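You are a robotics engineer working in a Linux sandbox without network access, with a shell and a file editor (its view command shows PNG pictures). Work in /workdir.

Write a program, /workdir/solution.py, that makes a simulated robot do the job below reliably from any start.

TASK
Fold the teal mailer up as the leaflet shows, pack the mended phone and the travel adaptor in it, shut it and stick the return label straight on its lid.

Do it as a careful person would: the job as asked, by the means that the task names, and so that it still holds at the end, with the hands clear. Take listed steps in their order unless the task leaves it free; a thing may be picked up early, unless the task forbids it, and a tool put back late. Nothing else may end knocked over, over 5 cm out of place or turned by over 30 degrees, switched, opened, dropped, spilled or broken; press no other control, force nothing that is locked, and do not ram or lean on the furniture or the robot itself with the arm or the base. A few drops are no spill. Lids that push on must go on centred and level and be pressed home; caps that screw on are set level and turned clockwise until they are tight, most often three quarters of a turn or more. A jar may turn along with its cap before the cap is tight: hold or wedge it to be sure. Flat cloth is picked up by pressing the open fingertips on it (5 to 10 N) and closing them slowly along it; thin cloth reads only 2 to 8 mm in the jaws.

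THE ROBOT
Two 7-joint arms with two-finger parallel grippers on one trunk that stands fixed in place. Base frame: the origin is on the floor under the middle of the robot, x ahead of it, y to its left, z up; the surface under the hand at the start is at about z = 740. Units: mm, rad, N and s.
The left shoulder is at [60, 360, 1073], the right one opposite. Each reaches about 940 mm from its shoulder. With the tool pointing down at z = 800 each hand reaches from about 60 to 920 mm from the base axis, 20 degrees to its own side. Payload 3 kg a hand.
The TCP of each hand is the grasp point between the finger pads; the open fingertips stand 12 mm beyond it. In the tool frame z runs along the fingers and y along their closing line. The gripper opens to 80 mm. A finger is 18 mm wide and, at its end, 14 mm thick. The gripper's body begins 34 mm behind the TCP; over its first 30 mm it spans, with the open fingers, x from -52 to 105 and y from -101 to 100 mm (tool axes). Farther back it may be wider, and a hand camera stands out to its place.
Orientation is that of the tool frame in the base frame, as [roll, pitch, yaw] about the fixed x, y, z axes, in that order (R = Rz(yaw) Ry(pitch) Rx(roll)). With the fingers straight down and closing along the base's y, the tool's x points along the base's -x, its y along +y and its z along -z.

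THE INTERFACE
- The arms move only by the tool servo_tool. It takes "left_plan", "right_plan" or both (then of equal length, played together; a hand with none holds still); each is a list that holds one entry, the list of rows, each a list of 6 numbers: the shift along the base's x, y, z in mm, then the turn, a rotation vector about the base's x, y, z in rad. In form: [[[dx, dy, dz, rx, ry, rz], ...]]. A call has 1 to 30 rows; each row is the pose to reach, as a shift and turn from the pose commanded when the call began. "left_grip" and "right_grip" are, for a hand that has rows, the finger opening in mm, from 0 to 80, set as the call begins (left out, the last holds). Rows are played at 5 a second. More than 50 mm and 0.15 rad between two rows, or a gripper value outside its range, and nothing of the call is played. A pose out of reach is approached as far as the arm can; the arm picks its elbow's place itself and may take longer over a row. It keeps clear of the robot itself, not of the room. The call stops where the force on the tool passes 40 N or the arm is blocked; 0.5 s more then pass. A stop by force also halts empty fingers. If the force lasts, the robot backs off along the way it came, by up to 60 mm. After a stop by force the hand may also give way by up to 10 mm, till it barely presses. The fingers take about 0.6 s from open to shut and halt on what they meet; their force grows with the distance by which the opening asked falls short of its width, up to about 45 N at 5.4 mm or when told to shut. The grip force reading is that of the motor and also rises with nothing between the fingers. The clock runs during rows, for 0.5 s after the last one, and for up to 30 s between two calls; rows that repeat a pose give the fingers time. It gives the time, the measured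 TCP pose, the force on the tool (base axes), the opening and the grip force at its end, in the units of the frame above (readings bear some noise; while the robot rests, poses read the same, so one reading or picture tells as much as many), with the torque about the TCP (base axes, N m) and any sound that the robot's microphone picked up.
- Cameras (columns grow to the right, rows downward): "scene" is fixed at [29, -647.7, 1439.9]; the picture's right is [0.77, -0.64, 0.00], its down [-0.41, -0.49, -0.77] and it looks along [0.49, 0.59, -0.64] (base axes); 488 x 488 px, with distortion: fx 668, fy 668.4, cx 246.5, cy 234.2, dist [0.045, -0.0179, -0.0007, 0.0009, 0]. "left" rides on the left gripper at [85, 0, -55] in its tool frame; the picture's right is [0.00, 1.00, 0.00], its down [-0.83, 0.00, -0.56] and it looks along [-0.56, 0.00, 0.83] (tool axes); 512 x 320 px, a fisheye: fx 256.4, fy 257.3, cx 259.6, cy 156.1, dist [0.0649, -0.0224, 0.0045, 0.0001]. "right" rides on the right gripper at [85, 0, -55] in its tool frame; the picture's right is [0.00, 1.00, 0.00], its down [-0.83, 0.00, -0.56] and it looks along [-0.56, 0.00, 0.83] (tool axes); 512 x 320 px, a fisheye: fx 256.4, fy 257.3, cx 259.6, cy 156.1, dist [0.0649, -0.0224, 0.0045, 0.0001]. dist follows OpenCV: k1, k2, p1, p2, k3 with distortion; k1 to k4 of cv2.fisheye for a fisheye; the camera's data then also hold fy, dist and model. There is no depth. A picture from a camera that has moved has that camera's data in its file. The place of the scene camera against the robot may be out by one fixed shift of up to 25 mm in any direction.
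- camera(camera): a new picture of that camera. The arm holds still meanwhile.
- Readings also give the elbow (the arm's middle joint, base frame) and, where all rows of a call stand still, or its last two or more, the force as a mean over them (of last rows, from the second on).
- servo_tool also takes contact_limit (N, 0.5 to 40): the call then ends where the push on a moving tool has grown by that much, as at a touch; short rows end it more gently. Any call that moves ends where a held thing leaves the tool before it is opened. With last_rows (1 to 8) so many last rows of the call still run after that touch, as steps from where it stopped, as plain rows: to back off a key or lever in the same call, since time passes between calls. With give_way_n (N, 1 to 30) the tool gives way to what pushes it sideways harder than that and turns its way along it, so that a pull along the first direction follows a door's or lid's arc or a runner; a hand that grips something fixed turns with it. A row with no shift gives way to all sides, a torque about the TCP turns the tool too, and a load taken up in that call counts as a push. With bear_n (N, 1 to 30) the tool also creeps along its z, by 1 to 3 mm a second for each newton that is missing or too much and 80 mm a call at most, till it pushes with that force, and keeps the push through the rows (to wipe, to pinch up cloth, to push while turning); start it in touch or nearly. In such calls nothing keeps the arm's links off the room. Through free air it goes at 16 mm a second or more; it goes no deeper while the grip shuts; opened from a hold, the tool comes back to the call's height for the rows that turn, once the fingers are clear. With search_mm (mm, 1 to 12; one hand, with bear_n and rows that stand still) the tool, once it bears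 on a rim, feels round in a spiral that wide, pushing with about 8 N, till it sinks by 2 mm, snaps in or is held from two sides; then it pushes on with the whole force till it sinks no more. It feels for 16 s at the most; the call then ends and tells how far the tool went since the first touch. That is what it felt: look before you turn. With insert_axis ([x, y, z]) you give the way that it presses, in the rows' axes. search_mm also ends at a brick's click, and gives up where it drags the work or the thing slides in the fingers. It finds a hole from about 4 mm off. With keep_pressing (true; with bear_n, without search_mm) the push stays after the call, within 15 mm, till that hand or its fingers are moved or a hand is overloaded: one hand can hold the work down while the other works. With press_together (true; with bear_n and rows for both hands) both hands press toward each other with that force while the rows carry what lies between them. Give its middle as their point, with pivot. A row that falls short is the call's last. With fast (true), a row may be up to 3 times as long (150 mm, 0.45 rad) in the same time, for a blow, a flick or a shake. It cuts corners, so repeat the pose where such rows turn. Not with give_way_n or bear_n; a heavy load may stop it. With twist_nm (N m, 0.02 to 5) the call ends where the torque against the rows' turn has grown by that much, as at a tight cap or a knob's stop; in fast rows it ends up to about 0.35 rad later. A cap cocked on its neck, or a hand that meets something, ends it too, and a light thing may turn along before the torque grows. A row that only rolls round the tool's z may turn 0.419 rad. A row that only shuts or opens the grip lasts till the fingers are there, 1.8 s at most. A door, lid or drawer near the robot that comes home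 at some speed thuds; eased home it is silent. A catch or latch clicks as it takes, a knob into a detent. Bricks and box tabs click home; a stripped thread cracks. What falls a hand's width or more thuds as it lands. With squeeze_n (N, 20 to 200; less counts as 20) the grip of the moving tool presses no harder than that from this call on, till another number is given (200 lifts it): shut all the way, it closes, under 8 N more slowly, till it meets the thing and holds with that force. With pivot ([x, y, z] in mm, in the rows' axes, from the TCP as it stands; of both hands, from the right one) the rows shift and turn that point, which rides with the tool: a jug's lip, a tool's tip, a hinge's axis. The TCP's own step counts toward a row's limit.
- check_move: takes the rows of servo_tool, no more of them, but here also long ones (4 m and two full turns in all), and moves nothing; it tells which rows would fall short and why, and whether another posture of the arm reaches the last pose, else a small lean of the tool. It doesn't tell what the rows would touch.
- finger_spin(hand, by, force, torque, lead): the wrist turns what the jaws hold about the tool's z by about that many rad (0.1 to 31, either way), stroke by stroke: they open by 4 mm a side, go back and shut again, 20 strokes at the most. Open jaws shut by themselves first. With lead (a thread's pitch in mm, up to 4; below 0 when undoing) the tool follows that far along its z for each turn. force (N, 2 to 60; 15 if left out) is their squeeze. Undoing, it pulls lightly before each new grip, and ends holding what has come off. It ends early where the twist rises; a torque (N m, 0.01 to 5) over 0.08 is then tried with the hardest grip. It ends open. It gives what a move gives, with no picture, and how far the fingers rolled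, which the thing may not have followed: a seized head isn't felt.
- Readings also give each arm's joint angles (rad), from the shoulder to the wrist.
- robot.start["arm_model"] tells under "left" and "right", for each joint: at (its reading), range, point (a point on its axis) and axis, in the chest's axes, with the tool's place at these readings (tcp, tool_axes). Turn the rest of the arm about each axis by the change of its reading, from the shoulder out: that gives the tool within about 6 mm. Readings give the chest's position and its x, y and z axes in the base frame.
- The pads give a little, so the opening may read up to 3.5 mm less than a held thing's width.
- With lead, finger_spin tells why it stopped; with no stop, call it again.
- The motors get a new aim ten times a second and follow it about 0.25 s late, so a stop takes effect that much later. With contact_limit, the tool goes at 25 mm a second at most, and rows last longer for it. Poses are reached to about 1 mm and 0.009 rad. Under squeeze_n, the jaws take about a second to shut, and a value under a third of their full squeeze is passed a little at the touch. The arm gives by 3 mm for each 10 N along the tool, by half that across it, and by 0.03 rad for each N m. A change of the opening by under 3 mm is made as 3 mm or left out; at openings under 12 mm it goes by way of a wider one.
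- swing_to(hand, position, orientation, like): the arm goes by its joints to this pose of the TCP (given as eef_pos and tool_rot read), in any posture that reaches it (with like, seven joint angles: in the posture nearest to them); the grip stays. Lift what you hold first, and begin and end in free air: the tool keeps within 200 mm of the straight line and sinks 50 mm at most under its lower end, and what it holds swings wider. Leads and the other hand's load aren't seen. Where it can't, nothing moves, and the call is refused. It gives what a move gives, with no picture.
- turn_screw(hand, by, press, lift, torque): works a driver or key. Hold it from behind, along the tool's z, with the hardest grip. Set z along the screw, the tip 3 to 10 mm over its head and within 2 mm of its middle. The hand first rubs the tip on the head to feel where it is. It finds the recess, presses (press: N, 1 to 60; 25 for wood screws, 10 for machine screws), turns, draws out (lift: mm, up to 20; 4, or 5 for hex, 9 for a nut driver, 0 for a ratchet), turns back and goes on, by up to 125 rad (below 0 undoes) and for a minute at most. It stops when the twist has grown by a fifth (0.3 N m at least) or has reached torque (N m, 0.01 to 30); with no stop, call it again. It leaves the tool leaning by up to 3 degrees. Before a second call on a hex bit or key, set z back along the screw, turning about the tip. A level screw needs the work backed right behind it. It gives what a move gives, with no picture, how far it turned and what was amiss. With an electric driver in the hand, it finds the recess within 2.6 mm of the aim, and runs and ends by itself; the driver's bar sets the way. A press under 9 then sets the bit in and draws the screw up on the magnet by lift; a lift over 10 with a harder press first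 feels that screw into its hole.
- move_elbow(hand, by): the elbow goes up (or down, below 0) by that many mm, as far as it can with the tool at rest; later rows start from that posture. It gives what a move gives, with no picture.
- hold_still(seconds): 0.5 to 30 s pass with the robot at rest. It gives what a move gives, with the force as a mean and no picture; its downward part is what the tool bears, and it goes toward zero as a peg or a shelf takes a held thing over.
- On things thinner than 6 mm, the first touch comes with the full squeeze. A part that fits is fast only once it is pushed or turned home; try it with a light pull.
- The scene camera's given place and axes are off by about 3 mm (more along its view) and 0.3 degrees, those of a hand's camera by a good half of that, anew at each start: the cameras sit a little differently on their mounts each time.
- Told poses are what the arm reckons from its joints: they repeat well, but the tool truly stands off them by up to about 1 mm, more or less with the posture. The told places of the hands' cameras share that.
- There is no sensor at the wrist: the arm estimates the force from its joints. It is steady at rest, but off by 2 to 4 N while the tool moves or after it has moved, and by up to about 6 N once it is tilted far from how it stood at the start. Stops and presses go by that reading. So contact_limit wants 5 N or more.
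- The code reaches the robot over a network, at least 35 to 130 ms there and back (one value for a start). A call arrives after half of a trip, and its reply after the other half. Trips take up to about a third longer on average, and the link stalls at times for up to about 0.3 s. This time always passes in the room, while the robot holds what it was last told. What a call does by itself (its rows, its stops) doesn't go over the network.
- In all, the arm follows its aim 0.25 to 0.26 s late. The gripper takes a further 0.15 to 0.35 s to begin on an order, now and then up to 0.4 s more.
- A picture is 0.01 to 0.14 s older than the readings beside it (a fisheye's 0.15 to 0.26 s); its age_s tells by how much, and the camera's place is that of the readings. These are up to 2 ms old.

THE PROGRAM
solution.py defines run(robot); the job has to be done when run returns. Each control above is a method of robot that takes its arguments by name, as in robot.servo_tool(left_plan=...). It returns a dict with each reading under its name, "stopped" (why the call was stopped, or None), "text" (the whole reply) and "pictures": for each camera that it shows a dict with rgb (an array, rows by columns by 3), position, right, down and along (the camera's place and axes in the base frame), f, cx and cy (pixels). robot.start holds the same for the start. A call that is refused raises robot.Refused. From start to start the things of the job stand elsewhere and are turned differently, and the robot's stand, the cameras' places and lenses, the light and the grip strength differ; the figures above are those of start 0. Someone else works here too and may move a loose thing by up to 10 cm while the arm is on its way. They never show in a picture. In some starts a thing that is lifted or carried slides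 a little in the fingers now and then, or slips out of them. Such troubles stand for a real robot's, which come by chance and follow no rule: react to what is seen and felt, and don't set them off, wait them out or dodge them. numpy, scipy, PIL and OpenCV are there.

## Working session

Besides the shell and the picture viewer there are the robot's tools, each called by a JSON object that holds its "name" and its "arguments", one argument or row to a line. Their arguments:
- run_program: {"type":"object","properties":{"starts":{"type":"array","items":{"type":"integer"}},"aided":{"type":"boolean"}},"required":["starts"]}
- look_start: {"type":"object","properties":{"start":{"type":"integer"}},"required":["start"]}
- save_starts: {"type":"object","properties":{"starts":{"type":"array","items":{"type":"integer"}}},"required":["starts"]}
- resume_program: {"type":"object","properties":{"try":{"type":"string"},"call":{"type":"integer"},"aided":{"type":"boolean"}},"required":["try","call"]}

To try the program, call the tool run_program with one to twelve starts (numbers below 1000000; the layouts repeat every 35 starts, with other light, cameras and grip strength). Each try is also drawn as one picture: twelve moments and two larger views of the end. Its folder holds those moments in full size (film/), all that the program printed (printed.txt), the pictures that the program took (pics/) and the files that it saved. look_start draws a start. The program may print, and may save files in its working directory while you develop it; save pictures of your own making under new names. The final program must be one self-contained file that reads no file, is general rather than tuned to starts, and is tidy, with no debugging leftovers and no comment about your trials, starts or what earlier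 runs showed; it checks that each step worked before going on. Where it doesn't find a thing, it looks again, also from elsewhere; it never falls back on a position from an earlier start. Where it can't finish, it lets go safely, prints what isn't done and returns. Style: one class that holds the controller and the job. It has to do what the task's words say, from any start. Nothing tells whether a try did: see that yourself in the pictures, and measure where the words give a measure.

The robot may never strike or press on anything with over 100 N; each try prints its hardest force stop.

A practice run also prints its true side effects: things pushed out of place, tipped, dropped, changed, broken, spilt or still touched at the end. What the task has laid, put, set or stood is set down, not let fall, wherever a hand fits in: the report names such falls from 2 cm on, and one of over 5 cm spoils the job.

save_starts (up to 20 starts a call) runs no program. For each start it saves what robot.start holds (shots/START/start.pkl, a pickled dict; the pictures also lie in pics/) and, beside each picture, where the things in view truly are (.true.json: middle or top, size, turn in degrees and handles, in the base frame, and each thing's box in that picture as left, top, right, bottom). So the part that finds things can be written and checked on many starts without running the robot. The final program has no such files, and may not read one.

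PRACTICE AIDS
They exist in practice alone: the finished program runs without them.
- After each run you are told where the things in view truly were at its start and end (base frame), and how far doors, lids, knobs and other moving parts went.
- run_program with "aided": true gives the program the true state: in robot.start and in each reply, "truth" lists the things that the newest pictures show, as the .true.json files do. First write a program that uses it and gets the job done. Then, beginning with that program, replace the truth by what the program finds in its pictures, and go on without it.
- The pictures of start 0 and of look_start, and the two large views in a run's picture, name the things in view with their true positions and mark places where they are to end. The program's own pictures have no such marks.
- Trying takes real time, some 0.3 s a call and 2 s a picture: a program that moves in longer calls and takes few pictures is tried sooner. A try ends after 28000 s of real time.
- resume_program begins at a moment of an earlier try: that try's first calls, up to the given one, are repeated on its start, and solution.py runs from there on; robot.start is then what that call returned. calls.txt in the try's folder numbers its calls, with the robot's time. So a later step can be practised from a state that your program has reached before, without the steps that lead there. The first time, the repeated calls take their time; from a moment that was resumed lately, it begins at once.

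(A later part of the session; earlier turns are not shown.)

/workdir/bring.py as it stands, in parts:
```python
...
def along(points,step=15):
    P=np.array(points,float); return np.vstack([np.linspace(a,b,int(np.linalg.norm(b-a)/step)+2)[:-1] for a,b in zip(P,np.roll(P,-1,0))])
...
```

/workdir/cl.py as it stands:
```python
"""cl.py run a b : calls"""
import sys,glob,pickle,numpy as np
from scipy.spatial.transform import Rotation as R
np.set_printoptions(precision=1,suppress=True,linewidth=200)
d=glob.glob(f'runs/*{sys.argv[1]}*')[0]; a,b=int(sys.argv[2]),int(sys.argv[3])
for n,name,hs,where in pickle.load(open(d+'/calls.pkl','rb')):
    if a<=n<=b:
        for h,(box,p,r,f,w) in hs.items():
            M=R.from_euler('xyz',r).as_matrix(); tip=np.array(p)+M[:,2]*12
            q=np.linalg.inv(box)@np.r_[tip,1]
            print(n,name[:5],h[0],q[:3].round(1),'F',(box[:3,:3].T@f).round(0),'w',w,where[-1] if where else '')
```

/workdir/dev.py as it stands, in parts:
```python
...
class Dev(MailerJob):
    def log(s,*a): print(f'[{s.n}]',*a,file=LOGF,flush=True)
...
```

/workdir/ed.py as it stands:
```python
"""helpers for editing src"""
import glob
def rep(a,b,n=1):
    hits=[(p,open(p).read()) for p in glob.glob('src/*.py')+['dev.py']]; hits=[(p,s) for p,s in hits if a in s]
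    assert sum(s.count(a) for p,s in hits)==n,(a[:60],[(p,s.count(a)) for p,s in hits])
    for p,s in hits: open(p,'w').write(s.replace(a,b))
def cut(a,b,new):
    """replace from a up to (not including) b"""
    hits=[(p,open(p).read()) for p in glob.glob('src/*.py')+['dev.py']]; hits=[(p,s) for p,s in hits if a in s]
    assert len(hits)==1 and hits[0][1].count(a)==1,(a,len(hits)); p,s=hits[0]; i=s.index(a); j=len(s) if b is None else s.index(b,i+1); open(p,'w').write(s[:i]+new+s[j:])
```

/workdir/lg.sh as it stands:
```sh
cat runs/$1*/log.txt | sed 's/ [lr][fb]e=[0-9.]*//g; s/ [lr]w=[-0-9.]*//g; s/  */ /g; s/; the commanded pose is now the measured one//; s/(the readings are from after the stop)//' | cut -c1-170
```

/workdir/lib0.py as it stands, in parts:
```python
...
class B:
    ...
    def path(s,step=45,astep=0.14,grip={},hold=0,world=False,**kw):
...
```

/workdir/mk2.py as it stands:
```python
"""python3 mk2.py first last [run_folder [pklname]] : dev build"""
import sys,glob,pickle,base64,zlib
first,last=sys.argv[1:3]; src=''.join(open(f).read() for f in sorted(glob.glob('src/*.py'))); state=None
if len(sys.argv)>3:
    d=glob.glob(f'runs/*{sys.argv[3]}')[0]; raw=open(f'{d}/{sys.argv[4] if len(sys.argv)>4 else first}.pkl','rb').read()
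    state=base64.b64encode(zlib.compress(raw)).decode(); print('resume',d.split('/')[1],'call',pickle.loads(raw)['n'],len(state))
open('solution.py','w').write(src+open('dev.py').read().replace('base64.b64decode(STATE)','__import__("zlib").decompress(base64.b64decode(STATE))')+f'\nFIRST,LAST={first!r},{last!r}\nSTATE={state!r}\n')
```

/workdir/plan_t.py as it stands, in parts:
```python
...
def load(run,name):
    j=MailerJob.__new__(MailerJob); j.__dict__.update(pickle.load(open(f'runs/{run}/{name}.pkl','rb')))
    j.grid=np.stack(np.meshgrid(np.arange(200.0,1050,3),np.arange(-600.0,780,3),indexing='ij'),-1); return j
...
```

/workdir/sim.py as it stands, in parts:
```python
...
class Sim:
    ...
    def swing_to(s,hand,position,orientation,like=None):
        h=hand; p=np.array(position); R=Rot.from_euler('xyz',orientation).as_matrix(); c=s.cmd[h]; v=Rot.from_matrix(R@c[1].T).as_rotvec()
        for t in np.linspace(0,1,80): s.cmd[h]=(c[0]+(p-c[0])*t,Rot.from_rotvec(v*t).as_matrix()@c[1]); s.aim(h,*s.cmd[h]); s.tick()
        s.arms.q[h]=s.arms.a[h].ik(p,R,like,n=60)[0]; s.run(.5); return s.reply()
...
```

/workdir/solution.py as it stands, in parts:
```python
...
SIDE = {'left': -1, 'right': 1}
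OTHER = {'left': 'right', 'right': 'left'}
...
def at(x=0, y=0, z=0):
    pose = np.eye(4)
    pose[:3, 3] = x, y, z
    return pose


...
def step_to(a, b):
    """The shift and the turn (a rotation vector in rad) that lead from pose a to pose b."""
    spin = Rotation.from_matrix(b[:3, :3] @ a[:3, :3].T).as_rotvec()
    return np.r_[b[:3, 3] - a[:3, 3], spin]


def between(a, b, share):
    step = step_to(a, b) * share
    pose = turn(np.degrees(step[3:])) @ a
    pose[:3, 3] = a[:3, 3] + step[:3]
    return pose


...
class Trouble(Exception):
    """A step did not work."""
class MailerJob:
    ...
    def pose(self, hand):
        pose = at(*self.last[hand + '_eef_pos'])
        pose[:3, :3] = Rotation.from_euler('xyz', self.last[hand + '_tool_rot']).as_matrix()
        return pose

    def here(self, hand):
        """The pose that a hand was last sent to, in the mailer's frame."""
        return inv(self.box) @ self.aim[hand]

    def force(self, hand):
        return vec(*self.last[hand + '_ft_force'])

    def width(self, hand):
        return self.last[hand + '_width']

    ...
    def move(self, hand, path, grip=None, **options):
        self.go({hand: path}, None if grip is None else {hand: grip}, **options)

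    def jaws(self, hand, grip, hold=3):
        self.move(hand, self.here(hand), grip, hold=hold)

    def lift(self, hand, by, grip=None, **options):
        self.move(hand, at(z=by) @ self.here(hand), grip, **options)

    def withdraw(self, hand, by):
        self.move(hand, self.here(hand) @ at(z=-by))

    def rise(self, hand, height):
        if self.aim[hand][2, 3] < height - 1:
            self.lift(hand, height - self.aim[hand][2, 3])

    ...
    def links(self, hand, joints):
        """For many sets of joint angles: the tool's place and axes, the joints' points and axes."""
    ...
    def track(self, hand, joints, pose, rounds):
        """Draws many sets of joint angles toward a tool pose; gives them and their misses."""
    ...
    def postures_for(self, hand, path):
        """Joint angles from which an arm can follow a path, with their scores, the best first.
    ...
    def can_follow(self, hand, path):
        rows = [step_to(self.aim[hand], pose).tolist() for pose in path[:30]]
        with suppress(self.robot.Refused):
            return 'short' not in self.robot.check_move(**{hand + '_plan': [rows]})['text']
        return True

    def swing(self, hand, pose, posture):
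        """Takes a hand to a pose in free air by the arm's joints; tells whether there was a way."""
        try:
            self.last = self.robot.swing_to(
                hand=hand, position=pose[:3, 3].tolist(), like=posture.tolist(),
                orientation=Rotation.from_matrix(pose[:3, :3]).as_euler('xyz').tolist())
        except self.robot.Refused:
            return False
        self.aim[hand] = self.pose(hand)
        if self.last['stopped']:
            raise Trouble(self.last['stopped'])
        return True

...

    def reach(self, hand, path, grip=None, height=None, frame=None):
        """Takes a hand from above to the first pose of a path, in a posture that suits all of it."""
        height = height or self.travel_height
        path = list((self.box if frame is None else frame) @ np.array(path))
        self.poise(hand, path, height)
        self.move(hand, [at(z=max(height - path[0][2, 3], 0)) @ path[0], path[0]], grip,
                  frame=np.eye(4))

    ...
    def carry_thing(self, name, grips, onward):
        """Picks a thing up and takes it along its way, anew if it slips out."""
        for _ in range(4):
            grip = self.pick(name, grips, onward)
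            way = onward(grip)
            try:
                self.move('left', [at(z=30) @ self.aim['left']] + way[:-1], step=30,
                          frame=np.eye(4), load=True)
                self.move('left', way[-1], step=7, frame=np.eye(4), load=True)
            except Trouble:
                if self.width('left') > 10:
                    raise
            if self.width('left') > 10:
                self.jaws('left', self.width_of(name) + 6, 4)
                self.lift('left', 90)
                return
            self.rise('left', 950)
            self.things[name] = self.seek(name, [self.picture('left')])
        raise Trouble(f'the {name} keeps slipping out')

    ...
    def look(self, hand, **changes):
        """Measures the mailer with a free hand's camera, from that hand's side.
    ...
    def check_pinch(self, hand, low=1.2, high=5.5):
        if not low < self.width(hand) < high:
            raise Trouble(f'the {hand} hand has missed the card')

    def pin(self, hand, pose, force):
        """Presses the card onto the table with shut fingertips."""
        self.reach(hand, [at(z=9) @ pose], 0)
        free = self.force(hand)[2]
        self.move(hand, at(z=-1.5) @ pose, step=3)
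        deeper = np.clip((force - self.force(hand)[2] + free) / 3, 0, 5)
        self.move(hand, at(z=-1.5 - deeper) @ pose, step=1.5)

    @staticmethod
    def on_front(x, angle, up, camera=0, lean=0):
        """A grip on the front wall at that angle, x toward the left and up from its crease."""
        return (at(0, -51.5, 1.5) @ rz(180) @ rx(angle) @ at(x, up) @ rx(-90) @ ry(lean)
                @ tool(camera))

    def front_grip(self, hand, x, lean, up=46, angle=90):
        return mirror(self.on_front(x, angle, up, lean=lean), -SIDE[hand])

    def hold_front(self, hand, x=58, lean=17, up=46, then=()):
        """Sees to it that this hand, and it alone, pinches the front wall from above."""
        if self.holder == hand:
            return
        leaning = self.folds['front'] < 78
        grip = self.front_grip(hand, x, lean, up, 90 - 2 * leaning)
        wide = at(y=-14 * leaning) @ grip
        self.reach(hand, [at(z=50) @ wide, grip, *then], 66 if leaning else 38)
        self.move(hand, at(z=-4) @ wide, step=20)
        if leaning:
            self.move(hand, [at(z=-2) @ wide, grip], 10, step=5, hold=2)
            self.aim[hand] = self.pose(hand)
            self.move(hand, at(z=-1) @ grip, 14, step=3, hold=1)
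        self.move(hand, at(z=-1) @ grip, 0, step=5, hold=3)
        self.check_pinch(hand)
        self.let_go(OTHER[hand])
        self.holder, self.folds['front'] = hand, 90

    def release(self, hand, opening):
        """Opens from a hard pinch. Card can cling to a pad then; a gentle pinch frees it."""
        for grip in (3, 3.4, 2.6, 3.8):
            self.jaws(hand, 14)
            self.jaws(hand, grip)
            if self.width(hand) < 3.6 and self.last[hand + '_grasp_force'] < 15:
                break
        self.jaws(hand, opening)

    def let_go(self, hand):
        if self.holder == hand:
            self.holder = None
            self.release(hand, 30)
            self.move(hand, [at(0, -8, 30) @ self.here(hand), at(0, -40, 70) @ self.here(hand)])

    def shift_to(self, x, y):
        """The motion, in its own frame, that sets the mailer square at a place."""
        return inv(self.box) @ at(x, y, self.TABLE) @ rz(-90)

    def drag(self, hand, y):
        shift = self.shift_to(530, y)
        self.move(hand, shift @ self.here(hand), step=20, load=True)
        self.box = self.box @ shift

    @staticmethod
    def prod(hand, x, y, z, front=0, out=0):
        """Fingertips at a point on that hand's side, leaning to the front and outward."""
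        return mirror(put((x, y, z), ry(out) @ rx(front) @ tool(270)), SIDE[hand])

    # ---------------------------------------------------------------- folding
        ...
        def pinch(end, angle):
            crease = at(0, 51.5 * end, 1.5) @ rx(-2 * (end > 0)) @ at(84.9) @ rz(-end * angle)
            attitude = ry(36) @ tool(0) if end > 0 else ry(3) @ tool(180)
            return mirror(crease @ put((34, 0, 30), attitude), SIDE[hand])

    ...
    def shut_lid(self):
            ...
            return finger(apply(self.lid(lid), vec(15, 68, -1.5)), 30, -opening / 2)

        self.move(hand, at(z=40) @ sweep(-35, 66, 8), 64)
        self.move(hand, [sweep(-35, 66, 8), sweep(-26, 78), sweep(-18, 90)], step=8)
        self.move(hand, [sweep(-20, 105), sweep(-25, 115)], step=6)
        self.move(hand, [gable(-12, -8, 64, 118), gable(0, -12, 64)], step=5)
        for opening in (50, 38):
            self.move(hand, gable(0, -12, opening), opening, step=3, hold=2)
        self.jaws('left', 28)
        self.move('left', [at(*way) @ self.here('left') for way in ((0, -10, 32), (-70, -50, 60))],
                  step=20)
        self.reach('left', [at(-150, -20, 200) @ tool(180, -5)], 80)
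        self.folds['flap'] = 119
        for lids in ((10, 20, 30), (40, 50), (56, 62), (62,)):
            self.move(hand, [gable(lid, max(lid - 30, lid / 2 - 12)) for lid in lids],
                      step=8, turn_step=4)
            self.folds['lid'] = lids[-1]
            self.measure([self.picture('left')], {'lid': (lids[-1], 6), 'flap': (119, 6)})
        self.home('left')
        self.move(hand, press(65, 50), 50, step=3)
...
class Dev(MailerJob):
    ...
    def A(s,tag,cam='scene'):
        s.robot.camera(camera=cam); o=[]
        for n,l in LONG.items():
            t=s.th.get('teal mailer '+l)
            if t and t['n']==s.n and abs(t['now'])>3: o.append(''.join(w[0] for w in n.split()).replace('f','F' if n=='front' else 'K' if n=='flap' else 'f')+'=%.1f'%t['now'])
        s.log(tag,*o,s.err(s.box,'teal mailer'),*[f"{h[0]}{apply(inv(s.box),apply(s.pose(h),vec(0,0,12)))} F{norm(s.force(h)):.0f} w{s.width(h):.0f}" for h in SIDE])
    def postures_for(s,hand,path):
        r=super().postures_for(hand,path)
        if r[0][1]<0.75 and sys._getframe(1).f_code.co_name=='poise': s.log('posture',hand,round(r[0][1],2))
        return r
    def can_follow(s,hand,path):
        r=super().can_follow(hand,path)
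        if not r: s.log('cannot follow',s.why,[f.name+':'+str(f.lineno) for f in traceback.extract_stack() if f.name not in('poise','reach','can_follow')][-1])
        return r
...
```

```bash
cd /workdir && python3 cl.py 130_start18 112 131 | cut -c1-110; python3 cl.py 130_start21 566 580| cut -c1-110; python3 cl.py 130_start33 98 104| cut -c1-110; python3 cl.py 130_start13 303 325| cut -c1-110
```

```text
112 servo r [ 49.8 -74.2  28. ] F [-2.  3.  1.] w 4.2 fold_front:1158
113 servo l [-61.7   9.9 199.5] F [ 2.  1. -2.] w 0.0 rise:290
114 swing l [-243.2   64.3  228. ] F [ 1.  1. -1.] w 0.0 swing:371
116 servo l [-242.    64.6  227.9] F [ 1.  1. -1.] w 0.0 reach:405
117 servo r [ 49.9 -32.4  31.2] F [1. 1. 1.] w 2.4 fold_front:1161
118 servo r [ 50.2 -57.9  36.5] F [-0.  1.  3.] w 2.2 fold_front:1162
119 servo r [49.8 -8.1 36.6] F [0. 2. 1.] w 2.2 fold_front:1163
120 servo r [ 49.9 -65.8  34.1] F [1. 1. 1.] w 2.2 fold_front:1165
121 servo r [ 49.7 -65.9  34.1] F [1. 1. 1.] w 14.3 release:1113
122 servo r [ 49.7 -65.9  34.1] F [1. 1. 1.] w 3.1 release:1114
123 servo r [ 49.8 -66.   33.6] F [1. 1. 1.] w 29.9 release:1117
124 servo r [ 49.6 -90.7  88.3] F [-1.  1.  0.] w 29.9 withdraw:286
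125 servo r [ 49.5 -89.8 198.7] F [1. 0. 0.] w 29.9 rise:290
126 swing r [116.6  14.9 228.2] F [ 2.  1. -0.] w 29.9 swing:371
128 servo r [116.8  15.  228.2] F [ 1.  1. -1.] w 80.1 reach:405
130 swing r [131.7  49.9 268.6] F [ 1.  2. -0.] w 80.1 swing:371
566 servo r [116.3  14.5 227.9] F [2. 1. 1.] w 80.0 reach:405
568 servo r [119.2  14.  278.1] F [ 1. -1. -0.] w 80.0 rise:290
569 swing r [339.7   6.3 278.3] F [0. 0. 0.] w 80.0 swing:371
571 servo r [339.9   6.1 227.7] F [2. 0. 3.] w 80.0 reach:405
572 servo l [-32.  -51.7  41.3] F [ 0. -2. -1.] w 14.4 release:1113
573 servo l [-32.1 -51.5  41.3] F [ 0. -1. -1.] w 2.8 release:1114
574 servo l [-32.3 -51.5  41.4] F [-0. -1. -0.] w 29.8 release:1117
575 servo l [-32.  -91.7 111.5] F [-1.  0. -4.] w 30.0 let_go:1123
576 servo l [-32.4 -91.3 277.2] F [-1. -1. -4.] w 30.0 rise:290
577 swing l [-117.1   15.3  277.3] F [-0. -1. -3.] w 30.2 swing:371
579 servo l [-116.    14.5  228.8] F [-0. -0. -0.] w 79.6 reach:405
98 swing r [ 60.1 -66.9 198.6] F [-0. -1. -0.] w 79.6 swing:371
100 servo r [ 59.8 -66.6  85.9] F [1. 1. 2.] w 65.5 reach:405
101 servo r [ 59.4 -66.6  32.2] F [1. 1. 2.] w 65.5 hold_front:1100
102 servo r [ 59.2 -51.5  39.9] F [-0.  1.  7.] w 12.0 hold_front:1102
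103 servo r [ 59.9 -52.6  34.3] F [-0. -0.  8.] w 14.2 hold_front:1104
104 servo r [ 59.7 -50.5  37. ] F [-2.  2. 12.] w 7.2 hold_front:1105
303 servo l [-111.6   -9.8   95. ] F [-1.  0.  2.] w 0.0 roll_side:1300
304 servo l [-111.6   -9.9   94.9] F [-1. -0.  1.] w 39.8 roll_side:1302
305 servo l [-76.3 -10.2  39.3] F [ 0. -3.  4.] w 40.3 roll_side:1304
306 servo l [-75.5 -10.2  28.5] F [2. 0. 3.] w 40.3 roll_side:1311
307 servo l [-79.8  -9.9  27.2] F [ 5. -1.  2.] w 23.2 roll_side:1312
308 servo l [-81.  -10.   27.3] F [ 8. -2.  8.] w 23.8 pinch_wall:1319
309 servo l [-82.1  -9.9  27.4] F [ 6. -2.  9.] w 21.0 pinch_wall:1320
310 servo l [-80.7 -10.   28.2] F [ 3. -0.  0.] w 26.3 pinch_wall:1323
311 servo l [-80.8 -10.   28.2] F [ 3. -0.  0.] w 26.3 pinch_wall:1319
312 servo l [-81.1  -9.8  28.5] F [-1.  1.  1.] w 17.9 pinch_wall:1320
313 servo l [-80.8  -9.9  28.5] F [ 3. -1. -0.] w 26.3 pinch_wall:1323
314 servo l [-80.8  -9.9  28.5] F [ 3. -1. -0.] w 26.3 pinch_wall:1319
315 servo l [-81.3  -9.7  28.5] F [-1. -0.  2.] w 17.4 pinch_wall:1320
316 servo l [-81.   -9.7  27.7] F [ 3. -1.  0.] w 26.6 pinch_wall:1323
317 servo l [-81.   -9.7  27.7] F [ 3. -1.  0.] w 26.6 pinch_wall:1319
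318 servo l [-81.4  -9.5  28. ] F [-1.  0.  2.] w 16.8 pinch_wall:1320
319 servo l [-80.9  -9.7  28.2] F [ 2. -1.  1.] w 26.3 pinch_wall:1323
320 servo l [-81.   -9.7  28.1] F [ 2. -1.  1.] w 26.3 pinch_wall:1319
321 servo l [-81.4  -9.6  28.1] F [-2. -0.  2.] w 16.2 pinch_wall:1320
322 servo l [-80.7  -9.8  27.6] F [2. 0. 1.] w 26.3 pinch_wall:1323
323 servo l [-80.7  -9.8  27.6] F [2. 0. 1.] w 26.3 pinch_wall:1319
324 servo l [-81.5  -9.5  28. ] F [-2.  1.  2.] w 16.2 pinch_wall:1320
325 servo l [-81.   -9.7  28.2] F [2. 1. 1.] w 26.3 pinch_wall:1323
```

```bash
cd /workdir && ls -d runs/12[456]*; for d in runs/12[456]*; do echo $d; cut -c1-150 $d/log.txt | head -32; done; grep -n "" runs/130_start21/calls.txt | sed -n 572,577p | cut -c1-200
```

```text
runs/124_start4
runs/125_start4
runs/126_start4
runs/124_start4
[91] held 2.5 40.0 [481.0, 78.0, 742.0] -89.0 65.4 [416.0, 77.0, 770.0]
[93] 14 14.5 0.1 [485.0, 78.0, 743.0] -89.0 65.7 [421.0, 77.0, 772.0]
[95] 0 2.5 40.2 [481.0, 78.0, 742.0] -89.0 64.9 [416.0, 77.0, 770.0]
[97] 30 30.2 0.1 [477.0, 78.0, 742.0] -89.0 53.5 [407.0, 77.0, 767.0]
[99] 60 60.2 0.1 [470.0, 78.0, 742.0] -89.0 44.0 [396.0, 77.0, 763.0]
[101] 12 12.0 0.1 [483.0, 78.0, 743.0] -89.0 54.9 [414.0, 77.0, 770.0]
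[103] 30 30.0 0.1 [477.0, 78.0, 742.0] -89.0 53.8 [407.0, 77.0, 767.0]
[105] back 30.0 0.0 [469.0, 78.0, 751.0] -89.0 54.1 [400.0, 77.0, 779.0]
runs/125_start4
[94] plain 2.5/40 free [480.0, 78.0, 742.0] 61.5
[101] second 2.5/40 1 2.8/40 free [481.0, 78.0, 741.0] 61.5
[108] second 2.8/40 2 3.0/6 free [481.0, 78.0, 742.0] 61.5
[115] second 2.8/40 2.6 3.5/0 free [481.0, 78.0, 742.0] 61.5
[122] second20 2.8/40 3.0/20 free [480.0, 78.0, 742.0] 61.5
[128] relax20 2.8/40 3.0/20 free [480.0, 78.0, 742.0] 61.5
[133] only20 2.8/20 CLING [475.0, 79.0, 748.0] 54.3
[138] only1.5 2.8/40 CLING [474.0, 78.0, 747.0] 56.1
[143] plain 2.5/40 free [482.0, 78.0, 742.0] 54.5
[150] second 2.8/40 1 2.8/40 free [483.0, 78.0, 742.0] 61.5
[157] second 2.8/40 2 3.0/6 free [481.0, 79.0, 742.0] 61.5
[164] second 2.8/40 2.6 3.2/0 free [481.0, 79.0, 742.0] 61.5
[171] second20 2.8/40 3.0/21 free [481.0, 79.0, 742.0] 61.5
[177] relax20 2.5/40 2.5/20 CLING [485.0, 79.0, 752.0] 64.5
[182] only20 2.5/20 CLING [485.0, 79.0, 752.0] 64.0
[187] only1.5 2.8/40 free [483.0, 79.0, 742.0] 61.5
[192] plain 2.8/40 free [481.0, 79.0, 742.0] 61.5
[199] second 2.8/40 1 2.5/39 free [480.0, 79.0, 742.0] 61.5
[206] second 2.8/40 2 3.0/5 free [480.0, 79.0, 742.0] 61.3
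[210] # ['stopped in row 3 (right hand): the held thing left the tool; the commanded pose is now the measured one']
[211] # ['stopped in row 3 (right hand): the held thing left the tool; the commanded pose is now the measured one']
[215] second 2.8/40 2.6 2.8/39 free [481.0, 79.0, 742.0] 61.5
[222] second20 2.5/39 3.0/20 free [481.0, 79.0, 742.0] 61.5
[228] relax20 2.8/40 3.0/21 free [481.0, 79.0, 741.0] 61.5
[233] only20 3.0/20 free [481.0, 79.0, 742.0] 61.5
[238] only1.5 2.8/40 free [481.0, 79.0, 741.0] 61.5
runs/126_start4
[96] 2.5/40 2.5/20 
[102] 2.5/40 2.5/20 
[108] 2.8/40 3.0/20 
[114] 2.8/40 3.0/20 
[120] 2.8/40 3.0/20 
[131] 2.5/40 2.5/21 IN 2:3.5/6 freed
[137] 2.5/40 2.8/20 
[143] 2.8/40 3.0/20 
[149] 2.8/40 3.0/21 
[155] 2.8/40 3.0/21 
[161] 2.8/40 3.0/20 
[167] 2.8/40 3.0/20 
[173] 2.5/40 2.8/20 
[179] 2.5/40 2.8/20 
[185] 2.8/40 3.0/20 
[191] 2.8/40 3.0/20 
[197] 2.5/40 2.5/20 
[203] 2.8/40 3.0/21 
[209] 2.5/40 2.8/20 
[215] 2.8/40 3.0/20 
[221] 2.8/40 3.0/20 
[227] 2.8/40 3.0/20 
[233] 2.8/40 3.0/21 
[239] 2.8/40 3.0/20 
[245] 2.8/40 3.0/20 
[251] 2.8/40 3.0/20 
[257] 2.8/40 3.0/20 
[263] 2.8/40 3.0/20 
[269] 2.8/40 3.0/20 
[275] 2.8/40 3.0/21 
[281] 2.8/40 3.0/20 
[287] 2.8/40 3.0/20 
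572:572 941.8 s servo_tool
573:573 943.4 s servo_tool
574:574 945.5 s servo_tool
575:575 947.0 s servo_tool
576:576 948.7 s servo_tool
577:577 950.0 s swing_to
```

```bash
cd /workdir && python3 - <<'E'
import glob,pickle,re
for d in sorted(glob.glob('runs/130*')+glob.glob('runs/123*')):
    o=[]
    for f in sorted(glob.glob(d+'/see_*_measure.pkl')):
        m=pickle.load(open(f,'rb')); T=m['truth']
        if m['step'] in('roll_right','roll_left','pack_adaptor','shut_lid','stick_label'):
            x='%.0f/%.0f'%(T['teal mailer right wall top']['now'],T['teal mailer right inner wall']['now'])
            if not o or o[-1][1]!=x: o.append((m['step'][:6],x))
    C=pickle.load(open(d+'/calls.pkl','rb')); L=open(d+'/log.txt').read()
    W={h:[ (round(c[2][h][4],1)) for c in C if h in c[2] and c[3] and 'pinch_wall' in c[3][-1] and c[2][h][4]<22] for h in('right','left')}
    print(d[5:],o,W,re.findall(r"\[(\d+)\] # \['heard: click",L))
E
python3 cl.py 130_start31 255 300 | grep " r " | cut -c1-100 | head -32
```

```text
123_start0 [] {'right': [], 'left': []} []
123_start14 [('roll_r', '87/93'), ('pack_a', '86/93')] {'right': [8.7], 'left': [9.1]} ['270', '313']
123_start17 [('roll_r', '90/89')] {'right': [8.9, 16.6, 9.1], 'left': [18.0, 9.4]} ['286', '334']
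123_start18 [('roll_r', '84/95')] {'right': [9.2], 'left': [9.2]} ['262', '305']
123_start19 [('roll_r', '91/89'), ('roll_l', '90/89')] {'right': [19.5, 9.4], 'left': [18.3, 9.4]} ['280', '328']
123_start22 [('roll_r', '91/88')] {'right': [21.3, 15.6, 9.3], 'left': [19.4, 13.5, 9.9]} ['273', '327']
123_start23 [('roll_r', '90/89'), ('stick_', '90/90')] {'right': [9.2], 'left': [17.2, 9.2, 16.2, 9.2]} ['259', '316']
123_start27 [('roll_r', '91/88'), ('roll_l', '91/89'), ('shut_l', '90/89')] {'right': [9.0], 'left': [19.2, 9.3, 16.5, 9.3]} ['242', '302']
123_start33 [('roll_r', '89/90'), ('pack_a', '89/91')] {'right': [9.1], 'left': [18.2, 9.1]} ['228', '276']
123_start4 [] {'right': [], 'left': []} []
123_start8 [('roll_r', '49/106'), ('roll_r', '35/67')] {'right': [9.0], 'left': []} []
123_start9 [('roll_r', '75/104'), ('roll_r', '90/89'), ('shut_l', '90/90')] {'right': [19.2, 9.2, 15.9, 9.2, 16.3, 9.2, 15.9, 9.2, 15.5, 9.2, 16.3, 9.2, 16.3, 9.2, 9.2], 'left': [18.1, 9.2]} ['410', '462']
130_start0 [('roll_r', '90/90')] {'right': [8.9], 'left': [9.2]} ['326', '378']
130_start10 [('roll_r', '89/90'), ('pack_a', '89/91'), ('shut_l', '88/91')] {'right': [9.0], 'left': [9.2]} ['336', '385']
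130_start13 [('roll_r', '90/89')] {'right': [9.0], 'left': [21.0, 17.9, 17.4, 16.8, 16.2, 16.2]} ['262']
130_start14 [('roll_r', '81/98')] {'right': [9.1], 'left': [9.1]} ['356', '406']
130_start17 [('roll_r', '90/89')] {'right': [8.9, 15.8, 9.1], 'left': [9.1]} ['360', '412']
130_start18 [] {'right': [], 'left': []} []
130_start21 [('roll_r', '90/90')] {'right': [9.0], 'left': [9.2]} ['365', '414']
130_start22 [('roll_r', '90/89'), ('shut_l', '90/90')] {'right': [9.1], 'left': [18.6, 9.3]} ['303', '355']
130_start31 [('roll_r', '84/96')] {'right': [9.2], 'left': [9.2]} ['305', '356']
130_start33 [('roll_r', '90/89'), ('shut_l', '90/90')] {'right': [9.1, 16.3, 9.1], 'left': [9.1]} ['332', '386']
130_start4 [('roll_r', '81/98'), ('pack_a', '82/98')] {'right': [9.0], 'left': [9.2]} ['403', '453']
130_start8 [('roll_r', '90/89')] {'right': [9.0], 'left': [9.2]} ['367', '420']
269 servo r [ 35.4 -52.6  35.3] F [-1. -0.  2.] w 13.8 release:1113
270 servo r [ 35.3 -52.2  35. ] F [-1.  1.  1.] w 3.6 release:1114
271 servo r [ 35.4 -52.4  35.3] F [-0. -0.  1.] w 13.7 release:1113
272 servo r [ 35.6 -52.5  35.5] F [-0.  1.  1.] w 3.6 release:1114
273 servo r [ 35.4 -52.6  35.4] F [1. 0. 0.] w 13.7 release:1113
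274 servo r [ 35.  -52.7  35.3] F [-1.  2.  1.] w 2.9 release:1114
275 servo r [ 35.  -53.   35.7] F [ 1. -0.  0.] w 13.8 release:1113
276 servo r [ 34.9 -52.2  35. ] F [-0.  1.  0.] w 3.6 release:1114
277 servo r [ 35.  -52.5  35.2] F [-1. -0.  1.] w 29.6 release:1117
278 servo r [ 34.9 -94.3 105.6] F [-1. -2.  1.] w 29.6 let_go:1123
279 servo r [ 34.8 -94.2 278.3] F [-1. -1.  1.] w 29.6 rise:290
280 swing r [117.1  15.2 278. ] F [-2. -1.  0.] w 29.6 swing:371
282 servo r [116.4  15.  228.5] F [ 1. -2.  1.] w 80.0 reach:405
284 servo r [113.5  19.6 278.5] F [ 1. -2.  1.] w 80.0 rise:290
285 swing r [225.3  -9.8 280.4] F [ 0. -1. -0.] w 80.0 swing:371
287 servo r [225.1 -10.3  45.4] F [-1. -2.  2.] w 0.0 reach:405
288 servo r [111.8 -10.1  95.4] F [ 1. -3.  1.] w 0.0 roll_side:1300
289 servo r [112.2 -10.2  95.2] F [ 1. -3. -0.] w 39.9 roll_side:1302
290 servo r [ 80.8 -10.9  61. ] F [ 1. -3.  3.] w 40.2 roll_side:1304
291 servo r [88.2 -8.9 67.3] F [-0. -3.  3.] w 40.0 roll_side:1306
295 servo r [77.  -8.8 38.2] F [-1. -1.  2.] w 40.2 roll_side:1309
296 servo r [75.7 -8.6 27.2] F [-1. -1.  2.] w 40.0 roll_side:1311
297 servo r [81.8 -8.2 26.4] F [-2. -1.  1.] w 24.4 roll_side:1312
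298 servo r [84.3 -8.3 23.4] F [-3. -1.  4.] w 24.4 pinch_wall:1319
299 servo r [85.9 -7.9 23.6] F [ 2. -3.  6.] w 9.2 pinch_wall:1320
300 servo r [86.1 -8.1 23.7] F [-0. -2.  1.] w 14.2 press:1330
```

```bash
cd /workdir && python3 cl.py 130_start31 301 308 | cut -c1-70; python3 cl.py 130_start14 353 358 | cut -c1-70;  python3 cl.py 130_start0 323 328 | cut -c1-70; grep -h "^\[305\]" runs/130_start31/log.txt; grep -h "^\[356\]" runs/130_start14/log.txt | cut -c1-150
```

```text
301 servo r [83.6 -7.5 21.9] F [ 5. -5. 21.] w 14.2 press:1330
302 servo r [84.5 -7.6 21.8] F [ 0. -1.  5.] w 14.2 press:1330
303 servo r [84.7 -7.7 21.9] F [-0. -2.  1.] w 15.3 press:1330
304 servo r [84.6 -9.4 22. ] F [1. 1. 4.] w 10.0 press:1330
305 servo r [84.6 -9.2 20.4] F [ 5. -2. 22.] w 10.1 press:1330
306 servo r [84.3 -9.6 22.4] F [-1. -0.  0.] w 16.1 press:1330
307 servo r [84.2 -9.7 92.6] F [-1. -2.  1.] w 30.2 seat_tab:1343
308 servo l [-74.  -32.3  56. ] F [-3. -0.  0.] w 57.9 roll_right:1364
353 servo r [84.8 -8.7 21.2] F [ 7. -5. 22.] w 9.1 press:1330
354 servo r [83.7 -8.4 20.8] F [ 1. -0.  2.] w 9.1 press:1330
355 servo r [83.8 -7.9 20.7] F [ 5. -2. 20.] w 9.1 press:1330
356 servo r [85.  -9.2 22.5] F [ 1.  0. -1.] w 16.1 press:1330
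357 servo r [84.9 -9.6 91.7] F [ 0.  1. -2.] w 30.2 seat_tab:1343
358 servo l [-76.2 -33.3  57. ] F [ 2.  0. -4.] w 58.1 roll_right:1364
323 servo r [83.5 -8.4 21.7] F [ 4. -4. 21.] w 14.0 press:1330
324 servo r [83.8 -8.6 21.8] F [-1.  1.  3.] w 14.3 press:1330
325 servo r [85.3 -8.5 21.9] F [2. 1. 4.] w 9.2 press:1330
326 servo r [84.7 -8.2 20. ] F [ 6. -4. 20.] w 10.0 press:1330
327 servo r [84.2 -9.4 21.8] F [-1.  1. -1.] w 16.2 press:1330
328 servo r [84.8 -8.8 91.5] F [ 0. -0. -0.] w 30.0 seat_tab:1343
[305] # ['heard: click']
[356] # ['heard: click']
```

```bash
cd /workdir && for s in 14 4; do sh lg.sh 130_start$s | sed -n '/== roll_right/,/== raise_left/p' | cut -c1-200; done; python3 cl.py 130_start14 346 352 | cut -c1-70; python3 cl.py 130_start4 393 404 | cut -c1-70
```

```text
[331] == roll_right 540 1124
[338] # ["stopped in row 11 (right hand): the force on the tool changed by as much as was asked; the commanded pose now lies on the row's line, as far along as the tool g
[351] # ['stopped in row 2 (right hand): the held thing left the tool']
[354] # ['stopped in row 3 (right hand): the force on the tool passed its limit at 54 N ']
[356] # ['heard: click']
[368] measure True 0.95 [] (1.5 -3.5 0.8) -> (0.5 -0.2 -0.3) right outer=91/90 right top=90/81 right inner=90/98
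[368] == raise_left 603 1232
[379] == roll_right 611 1174
[386] # ["stopped in row 11 (right hand): the force on the tool changed by as much as was asked; the commanded pose now lies on the row's line, as far along as the tool g
[401] # ['stopped in row 2 (right hand): the force on the tool passed its limit at 50 N ']
[403] # ['heard: click']
[415] measure True 0.96 [] (-0.4 -0.9 0.2) -> (-2.0 0.2 -0.4) left front ear=83/73 right outer=91/90 right top=90/81 right inner=90/98
[415] == raise_left 676 1277
346 servo r [85.8 -8.8 23.9] F [-0.  0.  1.] w 22.8 pinch_wall:1319
347 servo r [85.6 -9.  22.4] F [1. 0. 0.] w 9.1 pinch_wall:1320
348 servo r [85.5 -9.1 22.4] F [-1. -0. -0.] w 14.6 press:1330
349 servo r [85.2 -8.4 21.5] F [ 6. -6. 20.] w 15.0 press:1330
350 servo r [85.4 -8.4 21.6] F [ 2. -2.  5.] w 14.8 press:1330
351 servo r [85.5 -8.5 21.6] F [0. 0. 0.] w 9.3 press:1330
352 servo r [85.  -8.8 21.6] F [ 2. -0.  2.] w 9.3 press:1330
393 servo r [81.9 -8.4 26.4] F [-2. -1.  0.] w 24.5 roll_side:1312
394 servo r [85.  -8.4 23.1] F [-1. -0.  4.] w 24.0 pinch_wall:1319
395 servo r [86.1 -8.5 23.7] F [ 4. -0.  6.] w 9.0 pinch_wall:1320
396 servo r [86.2 -8.6 23.7] F [-1. -0.  0.] w 14.5 press:1330
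397 servo r [84.4 -7.9 21.9] F [ 7. -2. 23.] w 15.2 press:1330
398 servo r [84.7 -8.  22. ] F [2. 2. 5.] w 15.0 press:1330
399 servo r [85.1 -8.5 22.1] F [4. 1. 6.] w 10.2 press:1330
400 servo r [84.7 -8.3 22. ] F [10. -3. 27.] w 10.5 press:1330
401 servo r [83.9 -8.1 21.8] F [ 2. -0.  3.] w 9.5 press:1330
402 servo r [83.6 -8.  21. ] F [ 4. -0. 20.] w 10.0 press:1330
403 servo r [84.8 -9.7 22.7] F [-1.  2. -1.] w 15.8 press:1330
404 servo r [85.2 -9.7 92.3] F [-0.  0. -2.] w 29.8 seat_tab:1343
```

```bash
cd /workdir && python3 - <<'E'
from ed import *
cut('''    def swing(self, hand, pose, posture):''','''    def reach(self, hand''','''    def swing(self, hand, pose, posture, splits=0):
        """Takes a hand to a pose in free air by the arm's joints; tells whether there was a way.

        With splits, a swing that is refused as a whole is made in halves.
        """
        try:
            self.last = self.robot.swing_to(
                hand=hand, position=pose[:3, 3].tolist(), like=posture.tolist(),
                orientation=Rotation.from_matrix(pose[:3, :3]).as_euler('xyz').tolist())
        except self.robot.Refused:
            if not splits:
                return False
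            halfway = (posture[None] + self.last[hand + '_joint angles']) / 2
            via = at(30, 0, 20) @ between(self.aim[hand], pose, 0.5)
            via[:3, :3] = self.links(hand, halfway)[1][0]
            return (self.swing(hand, via, self.track(hand, halfway, via, 10)[0][0], splits - 1)
                    and self.swing(hand, pose, posture, splits - 1))
        self.aim[hand] = self.pose(hand)
        if self.last['stopped']:
            raise Trouble(self.last['stopped'])
        return True

    def poise(self, hand, path, height):
        """Takes a hand above a path (base frame); tells whether the arm can follow it from there."""
        top = at(z=max(height - path[0][2, 3], 0)) @ path[0]
        self.rise(hand, height)
        tried = []
        for out, splits in ((0, 0), (100, 0), (200, 0), (0, 2), (100, 2), (200, 2), (50, 3)):
            stage = at(0, -SIDE[hand] * out, out / 4) @ top
            ranking = self.postures_for(hand, [stage, top] + path)
            for posture, score in ranking[:2]:
                if score > ranking[0][1] - 0.3 and self.swing(hand, stage, posture, splits):
                    if self.can_follow(hand, [top] + path):
                        return True
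                    tried.append((score, stage, posture))
            if len(tried) > 1:
                self.swing(hand, *max(tried, key=lambda choice: choice[0])[1:], 2)
                break
        return False

''')
rep('''        self.move(hand, self.here(hand), grip, hold=hold)
''','''        """Opens or shuts a hand. The robot then gives up a push of that hand, so its aim is read anew."""
        self.move(hand, self.here(hand), grip, hold=hold)
        if norm(self.force(hand)) < 5 and norm(step_to(self.aim[hand], self.pose(hand))[:3]) > 2.5:
            self.aim[hand] = self.pose(hand)
''')
cut('''        if leaning:
            self.move(hand, [at(z=-2) @ wide, grip], 10''','''        self.check_pinch(hand)
        self.let_go(OTHER[hand])''','''        free = self.force(hand)[2]
        self.move(hand, [at(z=-2) @ wide, at(z=-1) @ grip], 0, step=5, hold=2)
        for _ in range(3):
            push = self.force(hand)[2] - free
            if push < 7 and self.width(hand) < 5:
                break
            self.lift(hand, push / 3 + 2, 0, hold=3)
            self.jaws(hand, 6)
            self.move(hand, at(z=-1) @ grip, step=3)
            self.jaws(hand, 0)
''')
cut('''    def release(self, hand, opening):''','''    def shift_to(self''','''    def release(self, hand, opening):
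        """Opens from a hard pinch. Card can cling to a pad then; a gentle pinch mostly frees it."""
        held = self.width(hand)
        for spare in (-0.2, 0.3, -0.5, 0.5):
            self.jaws(hand, held + 12)
            self.jaws(hand, max(held + spare, 0))
            if 2 < self.last[hand + '_grasp_force'] < 25:
                break
        self.jaws(hand, opening)

    def part(self, hand, opening, away):
        """Lets go of the card and moves away; the jaws then feel whether it has come along."""
        grip = self.here(hand)
        for _ in range(6):
            self.release(hand, opening)
            self.move(hand, away, step=15)
            self.jaws(hand, 0)
            if self.width(hand) < 1.2:
                return
            self.move(hand, grip, step=10)
        raise Trouble(f'the card clings to the {hand} hand')

    def let_go(self, hand):
        if self.holder == hand:
            self.part(hand, 26, at(0, -8, 38) @ self.here(hand))
            self.holder = None
            self.move(hand, at(0, -32, 32) @ self.here(hand))

''')
rep('''        self.release(hand, 30)
        self.withdraw(hand, 60)
''','''        self.part(hand, 26, grip(66) @ at(z=-40))
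''')
rep('''        self.jaws('left', 28)
        self.move('left', [at(*way) @ self.here('left') for way in ((0, -10, 32), (-70, -50, 60))],
                  step=20)
''','''        self.part('left', 28, at(0, -12, 36) @ self.here('left'))
        self.move('left', at(-70, -38, 24) @ self.here('left'), step=20)
''')
rep('''            except Trouble:
                if self.width('left') > 10:
''','''            except Trouble:
                self.jaws('left', 0)
                if self.width('left') > 10:
''')
E
cat > exp.py <<'E'
def experiment(s):
    hand='right'
    if s.step=='fold_back':
        for k in range(6):
            s.hold_front(hand,64,20); s.A('held')
            grip=s.on_front(-64,75,46,0); s.move(hand,s.front_grip(hand,64,20,angle=66)); s.part(hand,26,s.here(hand)@at(z=-40)); s.holder=None
            s.folds['front']=58; s.look(hand,front=(58,10))
    else:
        for z,g,st in((13,16,1.5),(23,16,3),(9,16,1.5),(23,16,3),(-6,16,8),(12,16,1.5),(23,16,3)):
            with suppress(Trouble): s.move(hand, s.prod(hand, 84.5, -10, z), g, step=st, hold=4)
            s.A(str(z))
E
python3 mk2.py experiment experiment 130_start33 fold_back && cat exp.py >> solution.py
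```

```text
resume 130_start33 call 97 207484
```

{"name": "resume_program", "arguments": {
  "try": "130_start33",
  "call": 97,
  "aided": true
}}

```text
start 33: the program ran to its end; ended at 300 s after 110 calls; force stops 0; side effects: none; picture: runs/131_start33/film.png
truly, at the start (base frame, mm): teal mailer middle [545.0, 33.0, 741.0], turned -99.0 degrees; mended phone middle [655.0, 378.0, 748.0], turned 86.0 degrees; teal mailer inside top [549.0, 32.0, 743.0], turned -99.0 degrees; travel adaptor middle [496.0, 517.0, 751.0], turned 148.0 degrees; return label middle [546.0, -275.0, 815.0], turned -81.0 degrees; label feeder middle [596.0, -267.0, 777.0], turned -81.0 degrees; teal mailer right lid wing middle [692.0, -92.0, 741.0], turned to 0.0 degrees (shut 90.0, open 0.0); teal mailer right back ear middle [609.0, -86.0, 741.0], turned to 0.0 degrees (shut 90.0, open 0.0); teal mailer right wall top middle [521.0, -120.0, 741.0], turned to -0.0 degrees (shut 90.0, open 0.0); teal mailer right outer wall middle [526.0, -86.0, 741.0], turned to -0.0 degrees (shut 90.0, open 0.0); teal mailer right inner wall middle [516.0, -154.0, 741.0], turned to -0.0 degrees (shut 90.0, open 0.0); teal mailer lid middle [707.0, 7.0, 741.0], turned to -0.0 degrees (shut 90.0, open 0.0); teal mailer left inner wall middle [574.0, 219.0, 741.0], turned to -0.0 degrees (shut 90.0, open 0.0); teal mailer back wall middle [627.0, 20.0, 741.0], turned to -0.0 degrees (shut 90.0, open 0.0); teal mailer left wall top middle [569.0, 186.0, 741.0], turned to -0.0 degrees (shut 90.0, open 0.0); teal mailer tuck flap middle [784.0, -5.0, 741.0], turned to -0.0 degrees (shut 90.0, open 0.0)
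truly, at the end (base frame, mm): teal mailer middle [527.0, 68.0, 742.0], turned -90.0 degrees; mended phone middle [766.0, 519.0, 748.0], turned 90.0 degrees; teal mailer inside top [531.0, 68.0, 743.0], turned -90.0 degrees; travel adaptor middle [496.0, 517.0, 751.0], turned 148.0 degrees; return label middle [546.0, -275.0, 815.0], turned -81.0 degrees; teal mailer right front ear middle [462.0, -40.0, 768.0], turned to 1.1 degrees (shut 90.0, open 0.0); teal mailer right outer wall middle [528.0, -52.0, 742.0], turned to 0.0 degrees (shut 90.0, open 0.0); teal mailer right wall top middle [528.0, -87.0, 742.0], turned to -0.0 degrees (shut 90.0, open 0.0); teal mailer right back ear middle [609.0, -39.0, 742.0], turned to 0.2 degrees (shut 90.0, open 0.0); teal mailer right inner wall middle [528.0, -121.0, 742.0], turned to 0.0 degrees (shut 90.0, open 0.0); teal mailer left inner wall middle [527.0, 257.0, 742.0], turned to 0.0 degrees (shut 90.0, open 0.0); teal mailer front wall middle [461.0, 68.0, 769.0], turned to 62.0 degrees (shut 90.0, open 0.0); teal mailer left wall top middle [527.0, 223.0, 742.0], turned to 0.0 degrees (shut 90.0, open 0.0); teal mailer back wall middle [610.0, 68.0, 742.0], turned to 0.1 degrees (shut 90.0, open 0.0); teal mailer left front ear middle [462.0, 175.0, 768.0], turned to 1.0 degrees (shut 90.0, open 0.0); teal mailer left outer wall middle [527.0, 188.0, 742.0], turned to -0.0 degrees (shut 90.0, open 0.0)
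truly, parts that move: teal mailer right lid wing turns from 90 (shut) to 0 (open) degrees: 0 at the start, 0 to 0.2 on the way, 0.2 at the end; teal mailer right back ear turns from 90 (shut) to 0 (open) degrees: 0 at the start, 0 to 0.3 on the way, 0.2 at the end; teal mailer right wall top turns from 90 (shut) to 0 (open) degrees: -0 at the start, -0.1 to -0 on the way, -0 at the end; teal mailer right outer wall turns from 90 (shut) to 0 (open) degrees: -0 at the start, -0 to 0.3 on the way, 0 at the end; teal mailer right inner wall turns from 90 (shut) to 0 (open) degrees: -0 at the start, -0.1 to -0 on the way, 0 at the end; teal mailer lid turns from 90 (shut) to 0 (open) degrees: -0 at the start, -0 to 0.1 on the way, 0.1 at the end; teal mailer left inner wall turns from 90 (shut) to 0 (open) degrees: -0 at the start, -0 to 0.1 on the way, 0 at the end; teal mailer back wall turns from 90 (shut) to 0 (open) degrees: -0 at the start, -0.1 to 0.5 on the way, 0.1 at the end
The mailer is folded, packed, shut and labelled.
```

```bash
cd /workdir && sh lg.sh 131; python3 cl.py 131 1 999 | grep -v "reach\|swing\|rise" | cut -c1-80 | head -70; python3 mk2.py experiment experiment 130_start14 roll_right && cat exp.py >> solution.py
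```

```text
[111] held F=88.1 (-2.5 -0.4 -0.4) l[-263.8 30.6 227.6] F1 w0 r[ 60.2 -52.2 36.8] F6 w3
[122] measure True 0.98 [] (-2.4 -0.4 0.6) -> (0.9 -0.4 0.3) front=62/62
[128] held F=88.3 (0.9 0.6 0.3) l[-267.3 29. 227.9] F1 w0 r[ 59.3 -53.5 37.8] F9 w3
[139] measure True 0.97 [] (0.9 -2.4 0.3) -> (0.8 0.1 0.0) front=62/62
[145] held F=87.8 (-0.2 0.1 0.0) l[-267.2 25.5 227.9] F2 w0 r[ 59.2 -53. 37.9] F8 w3
[156] measure True 0.97 [] (0.7 -2.9 0.0) -> (0.9 -0.7 -0.4) front=62/62
[162] held F=88.1 (-0.1 -0.7 -0.4) l[-267.5 21.4 227.9] F1 w0 r[ 59. -52.1 37.8] F8 w3
[173] measure True 0.98 [] (-2.1 -2.7 0.6) -> (0.3 -0.4 0.4) front=62/62
[179] held F=88.3 (0.3 -0.4 0.4) l[-269.7 18.1 227.8] F1 w0 r[ 59.5 -52.6 37.9] F7 w3
[190] measure True 0.99 [] (-0.7 -1.4 0.4) -> (0.1 0.0 0.4) front=62/62
[196] held F=87.8 (1.0 -1.0 -0.6) l[-270.5 16.9 227.8] F1 w0 r[ 59.3 -51.5 37.7] F6 w3
[207] measure True 0.98 [] (0.1 -2.0 0.4) -> (0.4 0.0 0.1) front=62/62
101 servo r [ 59.5 -67.3  31.9] F [-1.  0.  2.] w 65.5 hold_front:1112
102 servo r [ 59.2 -52.1  40.2] F [ 1.  1. 12.] w 2.9 hold_front:1114
103 servo r [ 59.9 -52.8  40.4] F [-1. -0.  1.] w 2.9 hold_front:1119
104 servo r [ 59.8 -52.7  40.6] F [-1. -0.  0.] w 6.5 hold_front:1120
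105 servo r [ 60.1 -52.7  37.1] F [-0.  1.  6.] w 6.8 hold_front:1121
106 servo r [ 60.2 -52.8  36.8] F [-0.  1.  6.] w 6.8 hold_front:1122
107 servo r [ 60.  -52.6  38.1] F [ 0. -0.  0.] w 2.9 hold_front:1119
108 servo r [ 59.9 -52.4  38.6] F [-0.  0.  2.] w 6.7 hold_front:1120
109 servo r [ 60.1 -51.9  36.4] F [1. 0. 5.] w 6.7 hold_front:1121
110 servo r [ 60.2 -52.2  36.8] F [2. 1. 6.] w 2.9 hold_front:1122
112 servo r [ 60.  -66.2  34. ] F [2. 1. 3.] w 2.9 experiment:1894
113 servo r [ 60.  -66.1  33. ] F [2. 1. 3.] w 14.8 release:1131
114 servo r [ 60.  -66.   33.4] F [1. 1. 4.] w 3.0 release:1132
115 servo r [ 59.9 -66.   33.4] F [2. 1. 2.] w 26.0 release:1135
116 servo r [ 74.  -81.1  67.2] F [0. 0. 1.] w 26.0 part:1142
117 servo r [ 74.  -81.1  67.2] F [0. 0. 1.] w 0.0 part:1143
126 servo r [ 59.4 -67.1  31.5] F [-0.  1.  2.] w 66.3 hold_front:1112
127 servo r [ 59.3 -53.5  37.8] F [ 1. -2.  8.] w 2.9 hold_front:1114
129 servo r [ 59.6 -65.6  34.5] F [0. 2. 7.] w 2.9 experiment:1894
130 servo r [ 59.7 -65.4  34.5] F [0. 2. 1.] w 14.8 release:1131
131 servo r [ 59.6 -65.3  35. ] F [-1.  2.  3.] w 3.0 release:1132
132 servo r [ 59.8 -65.5  34.5] F [1. 1. 2.] w 26.0 release:1135
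133 servo r [ 73.5 -80.6  67.6] F [1. 1. 0.] w 26.0 part:1142
134 servo r [ 73.5 -80.5  67.5] F [1. 1. 0.] w 0.0 part:1143
143 servo r [ 59.8 -66.1  31.8] F [-1. -1.  2.] w 66.3 hold_front:1112
144 servo r [ 59.2 -53.   37.9] F [ 0. -3.  8.] w 2.9 hold_front:1114
146 servo r [ 58.5 -65.5  35.3] F [-1.  1.  5.] w 2.9 experiment:1894
147 servo r [ 58.7 -65.4  35.2] F [2. 0. 1.] w 14.8 release:1131
148 servo r [ 58.6 -65.2  35.6] F [1. 1. 2.] w 3.0 release:1132
149 servo r [ 58.6 -65.2  35.6] F [1. 0. 1.] w 26.0 release:1135
150 servo r [ 74.5 -81.6  65.1] F [-0.  1. -0.] w 26.0 part:1142
151 servo r [ 74.5 -81.5  65.1] F [ 0.  1. -0.] w 0.0 part:1143
160 servo r [ 59.8 -66.9  31.7] F [1. 1. 1.] w 65.9 hold_front:1112
161 servo r [ 59.  -52.1  37.8] F [ 2. -4.  7.] w 2.9 hold_front:1114
163 servo r [ 60.2 -64.7  35.8] F [ 1. -1.  9.] w 2.9 experiment:1894
164 servo r [ 60.5 -64.6  35.8] F [-0.  1.  2.] w 14.8 release:1131
165 servo r [ 60.5 -64.6  35.8] F [-0.  1.  2.] w 3.0 release:1132
166 servo r [ 60.5 -64.6  35.9] F [0. 1. 2.] w 26.0 release:1135
167 servo r [ 72.9 -81.5  65. ] F [ 1. -0.  0.] w 26.0 part:1142
168 servo r [ 72.8 -81.5  65. ] F [ 0. -0. -0.] w 0.0 part:1143
177 servo r [ 59.3 -66.5  32.7] F [-0. -1.  2.] w 65.9 hold_front:1112
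178 servo r [ 59.5 -52.6  37.9] F [-1. -1.  7.] w 2.9 hold_front:1114
180 servo r [ 59.1 -65.3  35.9] F [ 2. -1.  7.] w 2.9 experiment:1894
181 servo r [ 59.1 -65.2  35.9] F [1. 2. 2.] w 14.8 release:1131
182 servo r [ 59.1 -65.   36. ] F [1. 3. 2.] w 3.0 release:1132
183 servo r [ 59. -65.  36.] F [1. 3. 2.] w 26.0 release:1135
184 servo r [ 74.1 -80.6  65.4] F [ 0. -0.  2.] w 26.0 part:1142
185 servo r [ 74.1 -80.6  65.4] F [ 1. -0.  2.] w 0.0 part:1143
194 servo r [ 59.7 -66.4  31.8] F [-1. -0.  1.] w 65.9 hold_front:1112
195 servo r [ 59.3 -51.5  37.7] F [ 0. -1.  6.] w 2.9 hold_front:1114
197 servo r [ 59.9 -65.5  35.7] F [ 3. -3.  7.] w 2.9 experiment:1894
198 servo r [ 59.9 -65.1  35.7] F [ 0. -1.  2.] w 14.8 release:1131
199 servo r [ 59.9 -65.1  35.8] F [-0. -0.  2.] w 3.0 release:1132
200 servo r [ 59.8 -65.1  35.8] F [-0. -0.  2.] w 26.0 release:1135
201 servo r [ 73.  -81.5  65.1] F [1. 0. 0.] w 26.0 part:1142
202 servo r [ 73.4 -81.5  64.8] F [2. 1. 0.] w 0.0 part:1143
resume 130_start14 call 331 330008
```

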